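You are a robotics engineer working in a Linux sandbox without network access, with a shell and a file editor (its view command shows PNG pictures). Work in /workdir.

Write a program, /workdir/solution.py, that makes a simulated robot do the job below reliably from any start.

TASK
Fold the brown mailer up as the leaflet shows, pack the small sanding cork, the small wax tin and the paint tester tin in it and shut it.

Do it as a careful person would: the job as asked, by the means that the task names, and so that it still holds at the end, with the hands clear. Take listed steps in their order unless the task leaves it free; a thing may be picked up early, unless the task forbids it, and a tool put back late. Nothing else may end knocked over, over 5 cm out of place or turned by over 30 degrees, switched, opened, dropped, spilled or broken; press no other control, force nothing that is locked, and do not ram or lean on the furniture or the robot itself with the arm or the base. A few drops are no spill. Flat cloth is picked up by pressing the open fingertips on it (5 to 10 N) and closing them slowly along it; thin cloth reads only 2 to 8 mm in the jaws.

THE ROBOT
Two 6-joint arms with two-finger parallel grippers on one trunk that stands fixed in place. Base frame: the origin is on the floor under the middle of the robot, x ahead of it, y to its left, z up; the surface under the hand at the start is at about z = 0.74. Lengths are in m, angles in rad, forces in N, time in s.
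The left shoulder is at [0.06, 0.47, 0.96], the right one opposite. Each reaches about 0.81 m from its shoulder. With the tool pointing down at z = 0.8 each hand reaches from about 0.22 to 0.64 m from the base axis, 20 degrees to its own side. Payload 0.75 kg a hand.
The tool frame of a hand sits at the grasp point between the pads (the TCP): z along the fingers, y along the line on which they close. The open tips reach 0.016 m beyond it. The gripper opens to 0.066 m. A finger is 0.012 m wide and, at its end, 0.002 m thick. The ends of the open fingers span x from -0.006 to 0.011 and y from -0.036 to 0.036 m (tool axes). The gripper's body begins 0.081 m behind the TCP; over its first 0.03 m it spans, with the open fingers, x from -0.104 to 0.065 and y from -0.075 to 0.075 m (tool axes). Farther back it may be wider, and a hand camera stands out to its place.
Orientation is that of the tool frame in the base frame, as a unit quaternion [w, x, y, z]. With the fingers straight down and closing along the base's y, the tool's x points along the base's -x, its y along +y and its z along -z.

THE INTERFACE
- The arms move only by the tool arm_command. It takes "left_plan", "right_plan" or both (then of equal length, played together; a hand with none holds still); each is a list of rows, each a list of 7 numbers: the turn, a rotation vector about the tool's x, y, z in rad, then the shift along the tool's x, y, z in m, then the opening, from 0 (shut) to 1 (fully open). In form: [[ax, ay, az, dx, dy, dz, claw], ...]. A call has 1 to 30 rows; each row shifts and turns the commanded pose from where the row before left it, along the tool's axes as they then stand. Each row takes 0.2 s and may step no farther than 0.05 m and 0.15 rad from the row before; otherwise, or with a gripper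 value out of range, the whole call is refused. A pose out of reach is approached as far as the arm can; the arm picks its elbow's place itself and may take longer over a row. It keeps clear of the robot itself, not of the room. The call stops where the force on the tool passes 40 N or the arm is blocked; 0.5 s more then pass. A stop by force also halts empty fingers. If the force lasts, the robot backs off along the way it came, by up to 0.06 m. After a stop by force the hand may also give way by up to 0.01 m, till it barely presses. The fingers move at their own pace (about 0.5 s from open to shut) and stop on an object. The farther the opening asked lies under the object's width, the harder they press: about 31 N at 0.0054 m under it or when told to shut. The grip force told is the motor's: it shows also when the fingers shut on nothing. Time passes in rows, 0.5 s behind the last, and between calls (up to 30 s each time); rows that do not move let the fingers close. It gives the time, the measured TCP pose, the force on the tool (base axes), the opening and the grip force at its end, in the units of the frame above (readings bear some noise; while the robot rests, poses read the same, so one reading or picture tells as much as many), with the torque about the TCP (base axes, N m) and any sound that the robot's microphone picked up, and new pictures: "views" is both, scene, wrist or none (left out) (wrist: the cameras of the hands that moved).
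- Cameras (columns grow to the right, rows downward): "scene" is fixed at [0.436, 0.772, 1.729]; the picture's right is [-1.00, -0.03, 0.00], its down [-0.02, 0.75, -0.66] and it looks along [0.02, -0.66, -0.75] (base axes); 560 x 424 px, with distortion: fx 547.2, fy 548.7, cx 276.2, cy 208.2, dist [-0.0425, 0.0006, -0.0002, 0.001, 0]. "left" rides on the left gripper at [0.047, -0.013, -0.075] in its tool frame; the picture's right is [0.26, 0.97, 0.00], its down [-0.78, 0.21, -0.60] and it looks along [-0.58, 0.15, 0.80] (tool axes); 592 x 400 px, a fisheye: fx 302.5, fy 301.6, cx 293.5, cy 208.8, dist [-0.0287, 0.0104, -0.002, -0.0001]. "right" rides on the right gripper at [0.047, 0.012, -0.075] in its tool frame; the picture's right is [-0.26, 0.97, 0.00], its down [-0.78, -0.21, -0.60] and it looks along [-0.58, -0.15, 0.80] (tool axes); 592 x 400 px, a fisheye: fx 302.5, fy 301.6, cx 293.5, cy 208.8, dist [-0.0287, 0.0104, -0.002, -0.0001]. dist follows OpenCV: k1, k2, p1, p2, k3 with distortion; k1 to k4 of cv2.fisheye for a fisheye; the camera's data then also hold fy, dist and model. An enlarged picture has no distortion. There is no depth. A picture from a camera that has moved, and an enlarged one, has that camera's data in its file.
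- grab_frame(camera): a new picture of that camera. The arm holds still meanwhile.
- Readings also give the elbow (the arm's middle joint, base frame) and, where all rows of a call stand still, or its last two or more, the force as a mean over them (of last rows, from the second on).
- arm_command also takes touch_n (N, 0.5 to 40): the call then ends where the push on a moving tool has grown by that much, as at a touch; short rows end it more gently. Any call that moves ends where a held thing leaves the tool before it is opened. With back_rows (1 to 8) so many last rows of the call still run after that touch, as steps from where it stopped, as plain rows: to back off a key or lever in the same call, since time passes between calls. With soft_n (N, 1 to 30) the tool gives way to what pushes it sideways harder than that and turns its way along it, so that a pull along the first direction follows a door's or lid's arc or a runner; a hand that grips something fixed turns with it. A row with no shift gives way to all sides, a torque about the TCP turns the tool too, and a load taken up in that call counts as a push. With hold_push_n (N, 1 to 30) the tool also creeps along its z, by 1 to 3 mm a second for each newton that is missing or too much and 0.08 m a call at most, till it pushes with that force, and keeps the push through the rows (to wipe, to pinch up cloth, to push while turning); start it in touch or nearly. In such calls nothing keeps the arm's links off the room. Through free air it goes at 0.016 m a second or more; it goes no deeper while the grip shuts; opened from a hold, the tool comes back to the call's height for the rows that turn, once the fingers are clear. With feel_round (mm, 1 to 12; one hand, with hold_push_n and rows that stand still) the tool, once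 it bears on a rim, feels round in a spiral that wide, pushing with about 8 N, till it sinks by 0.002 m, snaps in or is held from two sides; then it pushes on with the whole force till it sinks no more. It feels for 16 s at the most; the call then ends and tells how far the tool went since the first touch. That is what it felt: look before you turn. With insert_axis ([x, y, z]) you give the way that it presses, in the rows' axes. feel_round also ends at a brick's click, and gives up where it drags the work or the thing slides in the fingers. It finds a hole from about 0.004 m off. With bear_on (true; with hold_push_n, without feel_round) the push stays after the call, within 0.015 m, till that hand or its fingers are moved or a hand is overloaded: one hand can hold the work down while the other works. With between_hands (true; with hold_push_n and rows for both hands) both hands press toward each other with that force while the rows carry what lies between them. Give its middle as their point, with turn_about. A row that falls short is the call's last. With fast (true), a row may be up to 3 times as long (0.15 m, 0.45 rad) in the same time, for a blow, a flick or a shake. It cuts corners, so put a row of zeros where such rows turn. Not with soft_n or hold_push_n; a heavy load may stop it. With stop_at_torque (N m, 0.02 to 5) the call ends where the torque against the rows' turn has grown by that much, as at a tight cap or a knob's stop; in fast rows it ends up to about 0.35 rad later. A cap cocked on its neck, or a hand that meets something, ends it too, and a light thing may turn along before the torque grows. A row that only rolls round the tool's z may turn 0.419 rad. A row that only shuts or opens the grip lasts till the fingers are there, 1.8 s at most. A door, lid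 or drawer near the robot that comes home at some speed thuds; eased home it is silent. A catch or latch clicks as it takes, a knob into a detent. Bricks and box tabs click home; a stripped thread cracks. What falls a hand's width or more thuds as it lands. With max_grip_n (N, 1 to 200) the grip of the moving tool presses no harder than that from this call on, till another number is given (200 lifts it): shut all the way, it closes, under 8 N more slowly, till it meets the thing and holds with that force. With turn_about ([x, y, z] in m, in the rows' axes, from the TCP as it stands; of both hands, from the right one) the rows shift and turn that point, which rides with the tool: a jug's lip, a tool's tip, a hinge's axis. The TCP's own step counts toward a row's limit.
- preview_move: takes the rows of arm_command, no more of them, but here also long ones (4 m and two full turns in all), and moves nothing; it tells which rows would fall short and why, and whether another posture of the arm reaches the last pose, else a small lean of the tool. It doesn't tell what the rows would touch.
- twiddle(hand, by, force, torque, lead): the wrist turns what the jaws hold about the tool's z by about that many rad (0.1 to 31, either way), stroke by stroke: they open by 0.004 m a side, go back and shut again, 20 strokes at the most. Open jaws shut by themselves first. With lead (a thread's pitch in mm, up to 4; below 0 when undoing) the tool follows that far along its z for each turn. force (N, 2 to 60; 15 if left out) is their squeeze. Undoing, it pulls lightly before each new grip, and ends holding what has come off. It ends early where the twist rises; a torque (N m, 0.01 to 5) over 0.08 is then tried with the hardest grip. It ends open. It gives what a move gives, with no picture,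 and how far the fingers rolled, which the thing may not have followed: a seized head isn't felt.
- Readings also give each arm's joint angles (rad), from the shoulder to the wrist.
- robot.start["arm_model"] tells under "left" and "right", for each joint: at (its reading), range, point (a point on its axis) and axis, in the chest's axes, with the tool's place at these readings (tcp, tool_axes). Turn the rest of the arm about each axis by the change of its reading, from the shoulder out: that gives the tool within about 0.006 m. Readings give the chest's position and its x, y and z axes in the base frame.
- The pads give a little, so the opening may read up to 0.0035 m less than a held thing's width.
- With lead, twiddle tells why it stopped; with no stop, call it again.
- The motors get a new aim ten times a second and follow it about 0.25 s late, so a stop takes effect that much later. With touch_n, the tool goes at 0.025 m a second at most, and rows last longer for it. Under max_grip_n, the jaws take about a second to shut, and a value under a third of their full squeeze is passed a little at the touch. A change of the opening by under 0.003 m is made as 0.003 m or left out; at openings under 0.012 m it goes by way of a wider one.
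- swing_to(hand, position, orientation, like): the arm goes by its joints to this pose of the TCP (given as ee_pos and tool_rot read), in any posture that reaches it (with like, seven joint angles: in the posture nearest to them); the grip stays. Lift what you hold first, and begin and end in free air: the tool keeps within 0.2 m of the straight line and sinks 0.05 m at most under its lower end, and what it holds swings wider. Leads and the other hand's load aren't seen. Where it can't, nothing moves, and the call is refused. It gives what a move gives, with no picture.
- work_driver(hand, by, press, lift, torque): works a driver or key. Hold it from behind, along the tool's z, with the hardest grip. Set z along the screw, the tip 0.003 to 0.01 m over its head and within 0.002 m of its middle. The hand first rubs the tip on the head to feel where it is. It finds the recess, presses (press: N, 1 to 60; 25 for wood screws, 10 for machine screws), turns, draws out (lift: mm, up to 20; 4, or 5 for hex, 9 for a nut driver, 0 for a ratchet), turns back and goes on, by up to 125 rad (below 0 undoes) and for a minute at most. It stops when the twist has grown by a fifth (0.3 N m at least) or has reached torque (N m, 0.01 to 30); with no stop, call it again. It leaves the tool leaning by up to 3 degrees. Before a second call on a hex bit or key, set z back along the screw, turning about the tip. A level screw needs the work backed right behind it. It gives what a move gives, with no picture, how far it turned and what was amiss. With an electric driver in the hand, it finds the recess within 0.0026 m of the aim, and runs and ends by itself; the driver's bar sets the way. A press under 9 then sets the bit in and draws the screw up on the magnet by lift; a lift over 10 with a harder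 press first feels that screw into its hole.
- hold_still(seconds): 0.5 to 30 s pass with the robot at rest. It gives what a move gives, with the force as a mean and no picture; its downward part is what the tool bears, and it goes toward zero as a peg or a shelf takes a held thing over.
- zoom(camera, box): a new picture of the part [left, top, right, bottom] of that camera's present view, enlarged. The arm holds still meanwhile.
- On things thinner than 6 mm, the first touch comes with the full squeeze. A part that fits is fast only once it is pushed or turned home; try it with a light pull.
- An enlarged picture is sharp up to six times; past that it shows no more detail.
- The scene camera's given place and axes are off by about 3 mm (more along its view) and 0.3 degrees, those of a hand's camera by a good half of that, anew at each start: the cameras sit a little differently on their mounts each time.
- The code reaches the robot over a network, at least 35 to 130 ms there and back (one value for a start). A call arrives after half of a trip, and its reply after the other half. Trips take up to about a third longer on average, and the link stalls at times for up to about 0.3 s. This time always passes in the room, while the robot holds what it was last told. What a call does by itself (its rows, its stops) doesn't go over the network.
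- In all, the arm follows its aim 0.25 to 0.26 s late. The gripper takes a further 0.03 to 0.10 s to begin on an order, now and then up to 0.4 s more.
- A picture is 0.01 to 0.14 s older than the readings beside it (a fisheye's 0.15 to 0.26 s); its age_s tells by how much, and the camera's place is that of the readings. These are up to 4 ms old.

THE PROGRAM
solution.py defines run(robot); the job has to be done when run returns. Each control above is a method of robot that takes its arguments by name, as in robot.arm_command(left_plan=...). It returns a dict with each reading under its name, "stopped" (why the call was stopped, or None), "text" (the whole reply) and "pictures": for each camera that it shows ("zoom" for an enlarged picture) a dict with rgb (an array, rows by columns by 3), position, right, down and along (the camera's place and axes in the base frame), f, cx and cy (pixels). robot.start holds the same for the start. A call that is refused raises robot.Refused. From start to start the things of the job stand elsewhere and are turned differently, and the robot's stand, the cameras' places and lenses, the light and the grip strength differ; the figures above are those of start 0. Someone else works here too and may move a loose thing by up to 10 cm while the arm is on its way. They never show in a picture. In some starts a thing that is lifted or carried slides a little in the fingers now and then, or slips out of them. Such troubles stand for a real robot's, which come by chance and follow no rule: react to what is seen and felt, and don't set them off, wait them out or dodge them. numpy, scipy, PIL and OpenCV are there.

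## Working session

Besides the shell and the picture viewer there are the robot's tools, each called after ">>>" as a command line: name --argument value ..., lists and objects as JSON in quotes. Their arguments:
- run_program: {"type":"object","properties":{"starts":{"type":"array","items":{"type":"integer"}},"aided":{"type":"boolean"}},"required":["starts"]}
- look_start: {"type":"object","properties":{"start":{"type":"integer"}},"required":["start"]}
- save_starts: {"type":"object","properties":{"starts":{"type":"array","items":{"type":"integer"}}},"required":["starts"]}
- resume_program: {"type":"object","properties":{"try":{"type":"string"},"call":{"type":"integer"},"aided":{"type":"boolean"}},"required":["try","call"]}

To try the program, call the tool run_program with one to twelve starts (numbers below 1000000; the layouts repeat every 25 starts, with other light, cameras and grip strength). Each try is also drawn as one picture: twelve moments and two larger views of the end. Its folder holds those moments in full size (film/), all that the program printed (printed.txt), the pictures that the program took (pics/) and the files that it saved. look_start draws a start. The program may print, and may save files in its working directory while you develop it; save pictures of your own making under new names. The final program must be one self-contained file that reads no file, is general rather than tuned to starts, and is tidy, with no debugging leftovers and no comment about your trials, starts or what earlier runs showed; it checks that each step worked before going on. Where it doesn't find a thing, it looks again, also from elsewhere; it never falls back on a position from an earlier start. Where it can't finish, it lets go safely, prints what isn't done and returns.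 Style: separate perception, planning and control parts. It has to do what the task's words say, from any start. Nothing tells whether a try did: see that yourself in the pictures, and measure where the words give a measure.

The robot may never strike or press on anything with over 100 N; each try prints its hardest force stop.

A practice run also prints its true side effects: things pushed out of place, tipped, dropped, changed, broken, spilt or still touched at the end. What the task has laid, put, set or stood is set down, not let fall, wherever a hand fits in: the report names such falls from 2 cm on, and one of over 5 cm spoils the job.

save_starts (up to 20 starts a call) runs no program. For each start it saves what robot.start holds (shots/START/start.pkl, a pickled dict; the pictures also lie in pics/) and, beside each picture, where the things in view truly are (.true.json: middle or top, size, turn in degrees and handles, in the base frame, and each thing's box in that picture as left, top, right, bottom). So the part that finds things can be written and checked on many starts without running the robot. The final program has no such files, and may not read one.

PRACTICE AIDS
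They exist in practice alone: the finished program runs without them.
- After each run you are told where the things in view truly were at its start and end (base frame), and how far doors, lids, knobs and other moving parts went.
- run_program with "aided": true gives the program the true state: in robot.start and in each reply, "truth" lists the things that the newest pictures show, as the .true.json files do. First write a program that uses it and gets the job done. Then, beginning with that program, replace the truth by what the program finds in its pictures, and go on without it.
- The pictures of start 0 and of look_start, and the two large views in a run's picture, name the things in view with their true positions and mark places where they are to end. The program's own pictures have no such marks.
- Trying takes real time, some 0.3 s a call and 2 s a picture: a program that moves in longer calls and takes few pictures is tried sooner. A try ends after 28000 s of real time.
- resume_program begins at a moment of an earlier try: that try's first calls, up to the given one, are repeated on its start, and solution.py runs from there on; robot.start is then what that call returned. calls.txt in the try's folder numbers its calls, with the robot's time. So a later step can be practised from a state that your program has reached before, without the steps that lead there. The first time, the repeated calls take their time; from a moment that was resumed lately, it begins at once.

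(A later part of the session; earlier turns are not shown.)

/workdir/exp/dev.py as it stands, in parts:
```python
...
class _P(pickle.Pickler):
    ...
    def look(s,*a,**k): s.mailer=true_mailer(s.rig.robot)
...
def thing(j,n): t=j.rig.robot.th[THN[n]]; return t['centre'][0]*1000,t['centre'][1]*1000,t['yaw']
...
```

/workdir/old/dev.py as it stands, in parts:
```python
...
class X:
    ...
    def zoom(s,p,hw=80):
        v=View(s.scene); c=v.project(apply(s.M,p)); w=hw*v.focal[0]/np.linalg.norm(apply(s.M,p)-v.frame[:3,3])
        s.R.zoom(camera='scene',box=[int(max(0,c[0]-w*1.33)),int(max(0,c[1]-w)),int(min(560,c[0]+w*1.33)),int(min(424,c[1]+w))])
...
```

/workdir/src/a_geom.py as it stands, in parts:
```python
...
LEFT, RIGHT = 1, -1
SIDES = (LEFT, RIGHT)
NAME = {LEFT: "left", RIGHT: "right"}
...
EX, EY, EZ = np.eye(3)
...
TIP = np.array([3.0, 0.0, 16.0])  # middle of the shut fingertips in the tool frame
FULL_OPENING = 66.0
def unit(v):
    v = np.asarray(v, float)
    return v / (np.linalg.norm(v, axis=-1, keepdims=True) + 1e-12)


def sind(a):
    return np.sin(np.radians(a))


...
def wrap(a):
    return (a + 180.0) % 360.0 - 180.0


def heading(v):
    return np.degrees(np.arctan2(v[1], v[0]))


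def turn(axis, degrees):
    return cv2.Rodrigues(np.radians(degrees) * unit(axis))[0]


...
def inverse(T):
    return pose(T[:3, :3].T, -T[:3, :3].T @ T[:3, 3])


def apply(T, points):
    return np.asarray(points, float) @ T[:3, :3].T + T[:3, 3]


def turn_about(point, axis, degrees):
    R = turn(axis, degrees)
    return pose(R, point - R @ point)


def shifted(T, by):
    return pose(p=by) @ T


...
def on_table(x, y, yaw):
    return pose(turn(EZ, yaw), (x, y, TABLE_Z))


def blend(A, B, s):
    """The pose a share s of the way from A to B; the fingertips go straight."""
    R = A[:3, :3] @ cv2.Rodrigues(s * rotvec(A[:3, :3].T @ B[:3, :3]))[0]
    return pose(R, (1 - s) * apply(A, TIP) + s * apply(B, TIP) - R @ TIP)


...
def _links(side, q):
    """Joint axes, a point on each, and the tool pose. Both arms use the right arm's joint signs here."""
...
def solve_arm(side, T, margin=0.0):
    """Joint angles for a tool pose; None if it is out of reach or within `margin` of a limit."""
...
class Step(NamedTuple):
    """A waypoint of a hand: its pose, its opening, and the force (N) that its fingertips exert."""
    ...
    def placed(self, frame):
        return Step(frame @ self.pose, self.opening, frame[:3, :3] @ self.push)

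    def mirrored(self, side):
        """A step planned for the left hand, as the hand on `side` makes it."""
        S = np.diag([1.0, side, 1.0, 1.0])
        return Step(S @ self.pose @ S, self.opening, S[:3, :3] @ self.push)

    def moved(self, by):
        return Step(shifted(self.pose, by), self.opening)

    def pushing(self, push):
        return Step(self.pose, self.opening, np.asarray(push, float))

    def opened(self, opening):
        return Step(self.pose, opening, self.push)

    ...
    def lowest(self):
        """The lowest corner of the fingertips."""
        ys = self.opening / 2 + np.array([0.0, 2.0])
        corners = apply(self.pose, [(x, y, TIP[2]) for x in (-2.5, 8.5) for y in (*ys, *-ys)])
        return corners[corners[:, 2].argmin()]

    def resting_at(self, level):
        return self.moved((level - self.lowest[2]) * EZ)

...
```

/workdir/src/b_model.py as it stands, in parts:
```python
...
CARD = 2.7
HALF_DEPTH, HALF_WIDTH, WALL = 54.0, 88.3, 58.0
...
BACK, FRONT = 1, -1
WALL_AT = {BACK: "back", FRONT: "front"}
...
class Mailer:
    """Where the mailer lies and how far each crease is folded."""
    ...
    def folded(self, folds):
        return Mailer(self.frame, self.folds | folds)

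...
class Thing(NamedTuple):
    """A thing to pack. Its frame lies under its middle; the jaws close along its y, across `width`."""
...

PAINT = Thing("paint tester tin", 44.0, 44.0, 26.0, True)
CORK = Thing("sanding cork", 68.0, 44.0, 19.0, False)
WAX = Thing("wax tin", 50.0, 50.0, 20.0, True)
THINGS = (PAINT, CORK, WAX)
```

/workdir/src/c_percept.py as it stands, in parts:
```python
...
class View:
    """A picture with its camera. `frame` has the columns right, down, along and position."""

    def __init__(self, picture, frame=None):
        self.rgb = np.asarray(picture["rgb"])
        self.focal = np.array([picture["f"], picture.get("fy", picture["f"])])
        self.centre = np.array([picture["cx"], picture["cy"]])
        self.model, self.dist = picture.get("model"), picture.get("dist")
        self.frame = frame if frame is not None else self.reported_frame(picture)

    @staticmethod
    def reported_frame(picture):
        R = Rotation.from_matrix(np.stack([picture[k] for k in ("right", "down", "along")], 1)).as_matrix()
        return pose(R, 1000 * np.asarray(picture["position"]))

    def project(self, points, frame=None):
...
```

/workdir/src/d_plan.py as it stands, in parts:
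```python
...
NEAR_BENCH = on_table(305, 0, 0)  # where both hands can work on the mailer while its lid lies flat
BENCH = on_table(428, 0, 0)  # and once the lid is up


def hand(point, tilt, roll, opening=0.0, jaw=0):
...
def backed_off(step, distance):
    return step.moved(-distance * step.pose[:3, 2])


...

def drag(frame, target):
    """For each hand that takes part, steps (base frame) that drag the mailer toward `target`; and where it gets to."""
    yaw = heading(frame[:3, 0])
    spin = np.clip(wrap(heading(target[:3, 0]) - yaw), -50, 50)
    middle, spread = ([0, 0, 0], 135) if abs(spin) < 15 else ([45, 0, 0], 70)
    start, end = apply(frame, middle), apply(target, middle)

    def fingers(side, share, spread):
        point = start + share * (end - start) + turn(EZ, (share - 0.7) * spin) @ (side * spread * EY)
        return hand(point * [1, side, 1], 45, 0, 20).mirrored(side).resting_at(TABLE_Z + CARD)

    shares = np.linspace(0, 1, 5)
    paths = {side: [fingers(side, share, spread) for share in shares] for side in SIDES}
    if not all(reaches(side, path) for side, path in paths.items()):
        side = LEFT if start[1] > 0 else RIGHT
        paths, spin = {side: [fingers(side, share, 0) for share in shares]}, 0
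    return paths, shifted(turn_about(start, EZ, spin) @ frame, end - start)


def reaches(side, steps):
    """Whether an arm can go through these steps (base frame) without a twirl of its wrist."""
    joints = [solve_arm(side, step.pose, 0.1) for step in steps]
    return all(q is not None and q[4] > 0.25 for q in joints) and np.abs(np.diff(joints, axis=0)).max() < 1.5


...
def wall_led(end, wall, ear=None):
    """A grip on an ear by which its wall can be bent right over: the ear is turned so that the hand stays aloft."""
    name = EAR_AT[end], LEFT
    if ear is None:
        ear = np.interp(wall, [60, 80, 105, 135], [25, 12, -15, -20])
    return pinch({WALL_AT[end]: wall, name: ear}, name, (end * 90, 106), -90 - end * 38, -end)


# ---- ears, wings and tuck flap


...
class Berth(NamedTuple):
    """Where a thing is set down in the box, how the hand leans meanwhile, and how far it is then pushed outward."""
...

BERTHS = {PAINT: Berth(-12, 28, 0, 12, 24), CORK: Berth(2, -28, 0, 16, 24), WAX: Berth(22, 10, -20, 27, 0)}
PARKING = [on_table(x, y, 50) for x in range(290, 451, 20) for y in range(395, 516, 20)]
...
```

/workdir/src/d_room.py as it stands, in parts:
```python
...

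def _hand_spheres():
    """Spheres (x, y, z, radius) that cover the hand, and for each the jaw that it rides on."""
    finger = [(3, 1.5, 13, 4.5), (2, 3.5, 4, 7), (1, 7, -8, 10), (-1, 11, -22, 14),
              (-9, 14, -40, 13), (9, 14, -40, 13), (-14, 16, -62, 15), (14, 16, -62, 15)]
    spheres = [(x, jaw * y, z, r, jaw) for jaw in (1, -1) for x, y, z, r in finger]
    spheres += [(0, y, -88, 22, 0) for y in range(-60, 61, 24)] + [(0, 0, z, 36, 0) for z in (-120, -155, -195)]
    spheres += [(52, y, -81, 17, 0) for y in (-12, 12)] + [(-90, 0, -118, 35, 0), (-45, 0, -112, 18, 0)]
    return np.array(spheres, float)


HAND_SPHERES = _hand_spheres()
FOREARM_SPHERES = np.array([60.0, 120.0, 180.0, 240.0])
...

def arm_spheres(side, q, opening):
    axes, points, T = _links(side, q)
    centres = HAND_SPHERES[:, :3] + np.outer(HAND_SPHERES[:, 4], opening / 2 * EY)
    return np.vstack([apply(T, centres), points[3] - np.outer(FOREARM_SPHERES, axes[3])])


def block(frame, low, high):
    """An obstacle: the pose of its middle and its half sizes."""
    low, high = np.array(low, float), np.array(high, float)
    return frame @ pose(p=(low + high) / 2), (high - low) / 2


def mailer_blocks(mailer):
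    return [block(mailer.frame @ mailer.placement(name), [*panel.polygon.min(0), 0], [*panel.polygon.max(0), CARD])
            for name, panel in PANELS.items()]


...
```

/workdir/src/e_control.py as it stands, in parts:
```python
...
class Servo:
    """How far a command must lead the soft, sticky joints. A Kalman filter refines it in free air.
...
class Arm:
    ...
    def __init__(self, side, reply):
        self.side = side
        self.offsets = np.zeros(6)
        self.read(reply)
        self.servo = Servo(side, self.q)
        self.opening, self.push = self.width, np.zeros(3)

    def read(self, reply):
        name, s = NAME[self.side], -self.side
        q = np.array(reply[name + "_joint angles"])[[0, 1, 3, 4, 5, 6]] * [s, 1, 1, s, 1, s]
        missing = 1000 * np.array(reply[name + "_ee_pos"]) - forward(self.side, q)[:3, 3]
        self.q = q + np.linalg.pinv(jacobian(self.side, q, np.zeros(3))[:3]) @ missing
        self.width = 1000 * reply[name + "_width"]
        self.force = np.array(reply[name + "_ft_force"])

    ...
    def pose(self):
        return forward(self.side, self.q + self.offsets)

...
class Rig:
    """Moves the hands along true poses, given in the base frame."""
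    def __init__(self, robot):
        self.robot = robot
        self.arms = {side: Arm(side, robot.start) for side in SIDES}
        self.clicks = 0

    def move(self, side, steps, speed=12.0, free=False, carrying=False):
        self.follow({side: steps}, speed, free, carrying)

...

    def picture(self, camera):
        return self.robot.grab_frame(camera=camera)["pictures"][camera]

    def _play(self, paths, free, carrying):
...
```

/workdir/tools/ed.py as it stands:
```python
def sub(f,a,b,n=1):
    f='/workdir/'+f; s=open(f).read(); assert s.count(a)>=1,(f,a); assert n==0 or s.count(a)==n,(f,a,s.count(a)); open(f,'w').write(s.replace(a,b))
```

```bash
cd /workdir && cat > /tmp/e.py <<'E'
exec(open('/workdir/tools/ed.py').read())
sub('src/b_model.py','''PAINT = Thing("paint tester tin", 44.0, 44.0, 26.0, True)
CORK = Thing("sanding cork", 68.0, 44.0, 19.0, False)
WAX = Thing("wax tin", 50.0, 50.0, 20.0, True)
THINGS = (PAINT, CORK, WAX)''','''CORK = Thing("sanding cork", 68.0, 44.0, 19.0, False)
WAX = Thing("wax tin", 50.0, 50.0, 20.0, True)
PAINT = Thing("paint tester tin", 44.0, 44.0, 26.0, True)
THINGS = (CORK, WAX, PAINT)''')
s=open('/workdir/src/d_plan.py').read()
i=s.index('BERTHS = '); 
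s=s[:i]+'''BERTHS = {CORK: Berth(2, -28, 0, 16, 24), WAX: Berth(-17, 24, 0, 5, 26), PAINT: Berth(23, 9, -20, 27, 0)}
PARKING = [on_table(x, y, 50) for x in range(300, 451, 25) for y in range(400, 526, 25)]
HANDOVER = [on_table(x, y, 40) for x in range(320, 421, 25) for y in range(20, 146, 25)]
LOW_CARRY, HIGH_CARRY = 38.0, 80.0


def at_thing(place, tilt, opening=0.0):
    """Jaws round a thing whose frame is `place`; the hand leans back from its x by `tilt`."""
    R = turn(EY, -tilt) @ turn(EX, 180)
    return Step(place @ pose(R, -R @ TIP), opening).resting_at(place[2, 3] + 6)


def thing_block(thing, place):
    return block(place, (-thing.length / 2, -thing.width / 2, 0), (thing.length / 2, thing.width / 2, thing.height))


def in_the_way(place):
    """Whether a thing lies where the blank or the hands will pass while the mailer is folded."""
    return place[1, 3] < 370


def in_the_box(place, mailer):
    return np.all(np.abs(apply(inverse(mailer.frame), place[:3, 3])) < [HALF_DEPTH, HALF_WIDTH, WALL / 2])


def grasps(thing, place, side, tilts, blocks):
    """The ways for a hand to take a thing, best first: how far the jaws are turned from its frame, and their tilt."""
    turns = range(-180, 180, 15) if thing.is_round else [flip + slack for flip in (0, 180) for slack in (0, -12, 12, -24, 24)]
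    options = []
    for tilt in tilts:
        for angle in turns:
            step = at_thing(place @ pose(turn(EZ, angle)), tilt, FULL_OPENING)
            if reaches(side, [hovering(step), step, step.moved(LOW_CARRY * EZ)]):
                askew = 0 if thing.is_round else abs(sind(angle))
                options.append((abs(tilt) / 15 + 15 * askew + max(10 - hand_gap(step, blocks), 0), angle, tilt))
    return [option[1:] for option in sorted(options)]


def hovering(step):
    return backed_off(step, 65).opened(FULL_OPENING)


def transfer(thing, place, side, spots, blocks):
    """Steps (base frame) that take a thing from its place to the first of the `spots` that will do; or None."""
    for angle, tilt in grasps(thing, place, side, (0, -15, -30, -42), blocks):
        start = at_thing(place @ pose(turn(EZ, angle)), tilt)
        for spot in spots:
            ends = [at_thing(spot @ pose(turn(EZ, a)), tilt) for a in range(0, 360, 45 if thing.is_round else 180)]
            for end in sorted(ends, key=lambda step: -step.pose[:3, 1] @ start.pose[:3, 1]):
                steps = [start, start.moved(LOW_CARRY * EZ), end.moved(LOW_CARRY * EZ), end]
                if hand_gap(end.opened(FULL_OPENING), blocks) > 5 and reaches(side, steps):
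                    return steps
    return None


def stowing(thing, place, frame, blocks):
    """Steps (base frame) in which the left hand takes a thing from its place to its berth in the box; or None."""
    berth = BERTHS[thing]
    end = at_thing(pose(turn(EZ, berth.yaw), (berth.u, berth.v, CARD)), berth.tilt)
    beside = end.moved([-45 - berth.u, 175 - berth.v, 0])
    way_in = [end.moved([-20 * sind(berth.tilt), 0, HIGH_CARRY]), end]
    for angle, tilt in grasps(thing, place, LEFT, [berth.tilt], blocks):
        start = at_thing(place @ pose(turn(EZ, angle)), tilt)
        if apply(inverse(frame), place[:3, 3])[1] > 175:
            lift, way = LOW_CARRY, [beside.moved(LOW_CARRY * EZ), beside.moved(HIGH_CARRY * EZ)] + way_in
        else:
            lift, way = HIGH_CARRY, way_in
        steps = [start, start.moved(lift * EZ)] + [step.placed(frame) for step in way]
        if reaches(LEFT, steps):
            return steps
    return None


def pushed_out(step, berth):
    """The inner finger pushes a thing toward the side wall, while the hand leans away from that wall."""
    sign = np.sign(berth.v)
    inner_tip = apply(step.pose, TIP) - sign * step.opening / 2 * EY
    return step.placed(turn_about(inner_tip, EX, sign * berth.outward * 0.75)).moved(sign * berth.outward * EY)


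'''
open('/workdir/src/d_plan.py','w').write(s)
sub('src/d_plan.py','''BENCH = on_table(428, 0, 0)  # and once the lid is up
''','''BENCH = on_table(428, 0, 0)  # and once the lid is up
PACKING_BENCH = on_table(420, 45, 0)  # where the left hand reaches down into the box
''')
sub('src/d_plan.py','''    joints = [solve_arm(side, step.pose, 0.1) for step in steps]
    return all(q is not None and q[4] > 0.25 for q in joints) and np.abs(np.diff(joints, axis=0)).max() < 1.5
''','''    joints = [solve_arm(side, blend(a.pose, b.pose, s), 0.1) for a, b in zip(steps, steps[1:]) for s in (0, 0.33, 0.67, 1)]
    return all(q is not None and q[4] > 0.25 for q in joints) and np.abs(np.diff(joints, axis=0)).max() < 1.5
''')
sub('src/d_plan.py','''def drag(frame, target):
    """For each hand that takes part, steps (base frame) that drag the mailer toward `target`; and where it gets to."""
    yaw = heading(frame[:3, 0])
    spin = np.clip(wrap(heading(target[:3, 0]) - yaw), -50, 50)
    middle, spread = ([0, 0, 0], 135) if abs(spin) < 15 else ([45, 0, 0], 70)
''','''def is_near(frame, target, way=15.0, angle=5.0):
    change = inverse(target) @ frame
    return np.hypot(*change[:2, 3]) < way and abs(heading(change[:3, 0])) < angle


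def drag(mailer, target):
    """For each hand that takes part, steps (base frame) that drag the mailer toward `target`; and where it gets to."""
    frame, most = mailer.frame, 50 if mailer.folds["back"] < 10 else 15
    spin = np.clip(heading((inverse(frame) @ target)[:3, 0]), -most, most)
    middle, spread = ([0, 0, 0], 135) if abs(spin) <= 15 else ([45, 0, 0], 70)
''')
sub('src/d_plan.py','''# ---- ears, wings and tuck flap
''','''def wall_overbent(end, mailer):
    """Steps (base frame) in which the right hand bends a wall over, and steps that bring it back and onto the bench."""
    halfway = on_table(380, 0, 12) if end == BACK else shifted(BENCH, 12 * EX)

    def led(frame, *angles):
        return wall_led(end, *angles).mirrored(RIGHT).placed(frame)

    over = [led(blend(mailer.frame, halfway, np.interp(angle, [60, 120], [0, 1])), angle)
            for angle in np.linspace(mailer.folds[WALL_AT[end]], 146, 11)[1:]]
    back = [led(halfway, *angles) for angles in ((130,), (118,), (105,), (94, -10), (84, -4))]
    return over, back + [led(BENCH, 84, 2 * end)]


# ---- ears, wings and tuck flap
''')
sub('src/d_room.py','''def arm_spheres(side, q, opening):
    axes, points, T = _links(side, q)
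    centres = HAND_SPHERES[:, :3] + np.outer(HAND_SPHERES[:, 4], opening / 2 * EY)
    return np.vstack([apply(T, centres), points[3] - np.outer(FOREARM_SPHERES, axes[3])])
''','''def hand_spheres(step):
    return apply(step.pose, HAND_SPHERES[:, :3] + np.outer(HAND_SPHERES[:, 4], step.opening / 2 * EY))


def arm_spheres(side, q, opening):
    axes, points, T = _links(side, q)
    return np.vstack([hand_spheres(Step(T, opening)), points[3] - np.outer(FOREARM_SPHERES, axes[3])])


def hand_gap(step, blocks):
    centres = hand_spheres(step)
    beyond = [np.maximum(np.abs(apply(inverse(frame), centres)) - half, 0) for frame, half in blocks]
    return min(((np.linalg.norm(b, axis=1) - HAND_SPHERES[:, 3]).min() for b in beyond), default=np.inf)
''')
sub('src/d_room.py','def _hand_spheres():','def _hand_shape():'); sub('src/d_room.py','= _hand_spheres()','= _hand_shape()')
sub('src/c_percept.py','''    """A picture with its camera. `frame` has the columns right, down, along and position."""

    def __init__(self, picture, frame=None):
''','''    """A picture with its camera, whose `frame` has the columns right, down, along and position.

    `arms` holds, for each side, the spheres that covered that arm. A hand's camera has its `side`
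    and the arm's joint readings `q`.
    """

    def __init__(self, picture, frame=None, arms=None, side=None, q=None):
        self.arms, self.side, self.q = arms, side, q
''')
sub('src/e_control.py','''        self.servo = Servo(side, self.q)
''','''        self.mount = inverse(self.pose) @ View.reported_frame(reply["pictures"][NAME[side]])
        self.servo = Servo(side, self.q)
''')
sub('src/e_control.py','''        self.clicks = 0
''','''        self.scene = View(robot.start["pictures"]["scene"])
        self.clicks = 0
''')
sub('src/e_control.py','''    def picture(self, camera):
        return self.robot.grab_frame(camera=camera)["pictures"][camera]
''','''    def hand_view(self, side):
        arm, picture = self.arms[side], self.robot.grab_frame(camera=NAME[side])["pictures"][NAME[side]]
        return View(picture, arm.pose @ arm.mount, self._spheres(), side, arm.q)

    def scene_view(self, point, radius):
        """The scene camera's view, enlarged to show what lies within `radius` of a point."""
        scene = self.scene
        half = radius * scene.focal / np.linalg.norm(point - scene.frame[:3, 3]) * [1, 0.75]
        corners = np.clip(scene.project(point) + [-half, half], 0, scene.rgb.shape[1::-1])
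        reply = self.robot.zoom(camera="scene", box=[int(c) for c in corners.ravel()])
        return View(reply["pictures"]["zoom"], scene.frame, self._spheres())

    def _spheres(self):
        return {side: arm.spheres for side, arm in self.arms.items()}
''')
E
python3 /tmp/e.py
cat > src/f_job.py <<'E'
class Unfinished(Exception):
    """The job has to be given up."""


class Hands:
    """The hands at the table: how they move about the work, hold it, and look at it."""

    def __init__(self, robot):
        self.rig = Rig(robot)
        self.mailer = None
        self.places = {}
        self.holds = {}  # for a hand that holds the mailer, the name of its hold

    # ---- moving; steps are given for the left hand in the mailer's frame

    def in_base(self, side, step):
        return step.mirrored(side).placed(self.mailer.frame)

    def now(self, side):
        arm = self.rig.arms[side]
        return Step(inverse(self.mailer.frame) @ arm.pose, arm.opening).mirrored(side)

    def folds_from(self, side):
        """The folds as the left hand would meet them if it were the hand on `side`."""
        return {name if isinstance(name, str) else (name[0], name[1] * side): angle for name, angle in self.mailer.folds.items()}

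    def thing_blocks(self, but=None):
        return [thing_block(thing, place) for thing, place in self.places.items() if thing != but]

    def blocks(self):
        return (mailer_blocks(self.mailer) if self.mailer else []) + self.thing_blocks()

    def do(self, side, steps, speed=12.0, free=False):
        self.rig.move(side, [self.in_base(side, step) for step in steps], speed, free)

    def travel(self, side, step):
        self.rig.travel(side, self.in_base(side, step), self.blocks())

    def approach(self, side, step, distance=70.0):
        self.release(side)
        self.travel(side, backed_off(step, distance).moved(distance / 3 * EZ))
        self.do(side, [backed_off(step, distance / 2), step], 25, free=True)

    def withdraw(self, side, distance=70.0, opening=None):
        step = self.now(side)
        if opening is not None:
            step = step.opened(opening)
            self.do(side, [step])
        self.do(side, [backed_off(step, distance / 2), backed_off(step, distance).moved(distance / 3 * EZ)], 25, free=True)

    def press(self, side, step):
        """Sets the fingertips down and leaves them pushing. Returns the step at the level that they found."""
        self.approach(side, step.moved(10 * EZ))
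        self.do(side, [step.moved(EZ), step.pushing(6 * unit(step.push))], 5)
        step = step.resting_at(self.now(side).lowest[2]).pushing(step.push)
        self.do(side, [step])
        return step

    # ---- holding

    def hold_down(self, side, hold):
        if self.holds.get(side) != hold.__name__:
            self.release(*SIDES)
            self.press(side, hold())
            self.holds[side] = hold.__name__
            self.look()

    def hold_panel(self, side, name, step, force, frame=None):
        """Grips a standing panel, takes the mailer to `frame` by it, and bears down on it."""
        if self.holds.get(side) != name:
            self.approach(side, step.opened(26))
            self.do(side, [step])
            self.holds[side] = name
            if frame is not None:
                self.mailer = Mailer(frame, self.mailer.folds)
                self.do(side, [step], 15)
            self.do(side, [step.pushing(-force * EZ)])

    def release(self, *sides):
        holding = [side for side in sides if self.holds.pop(side, None)]
        for side in holding:
            self.withdraw(side, opening=max(self.rig.arms[side].opening, 26))
        if holding:
            self.look()
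E
echo
```

```text
(no output)
```

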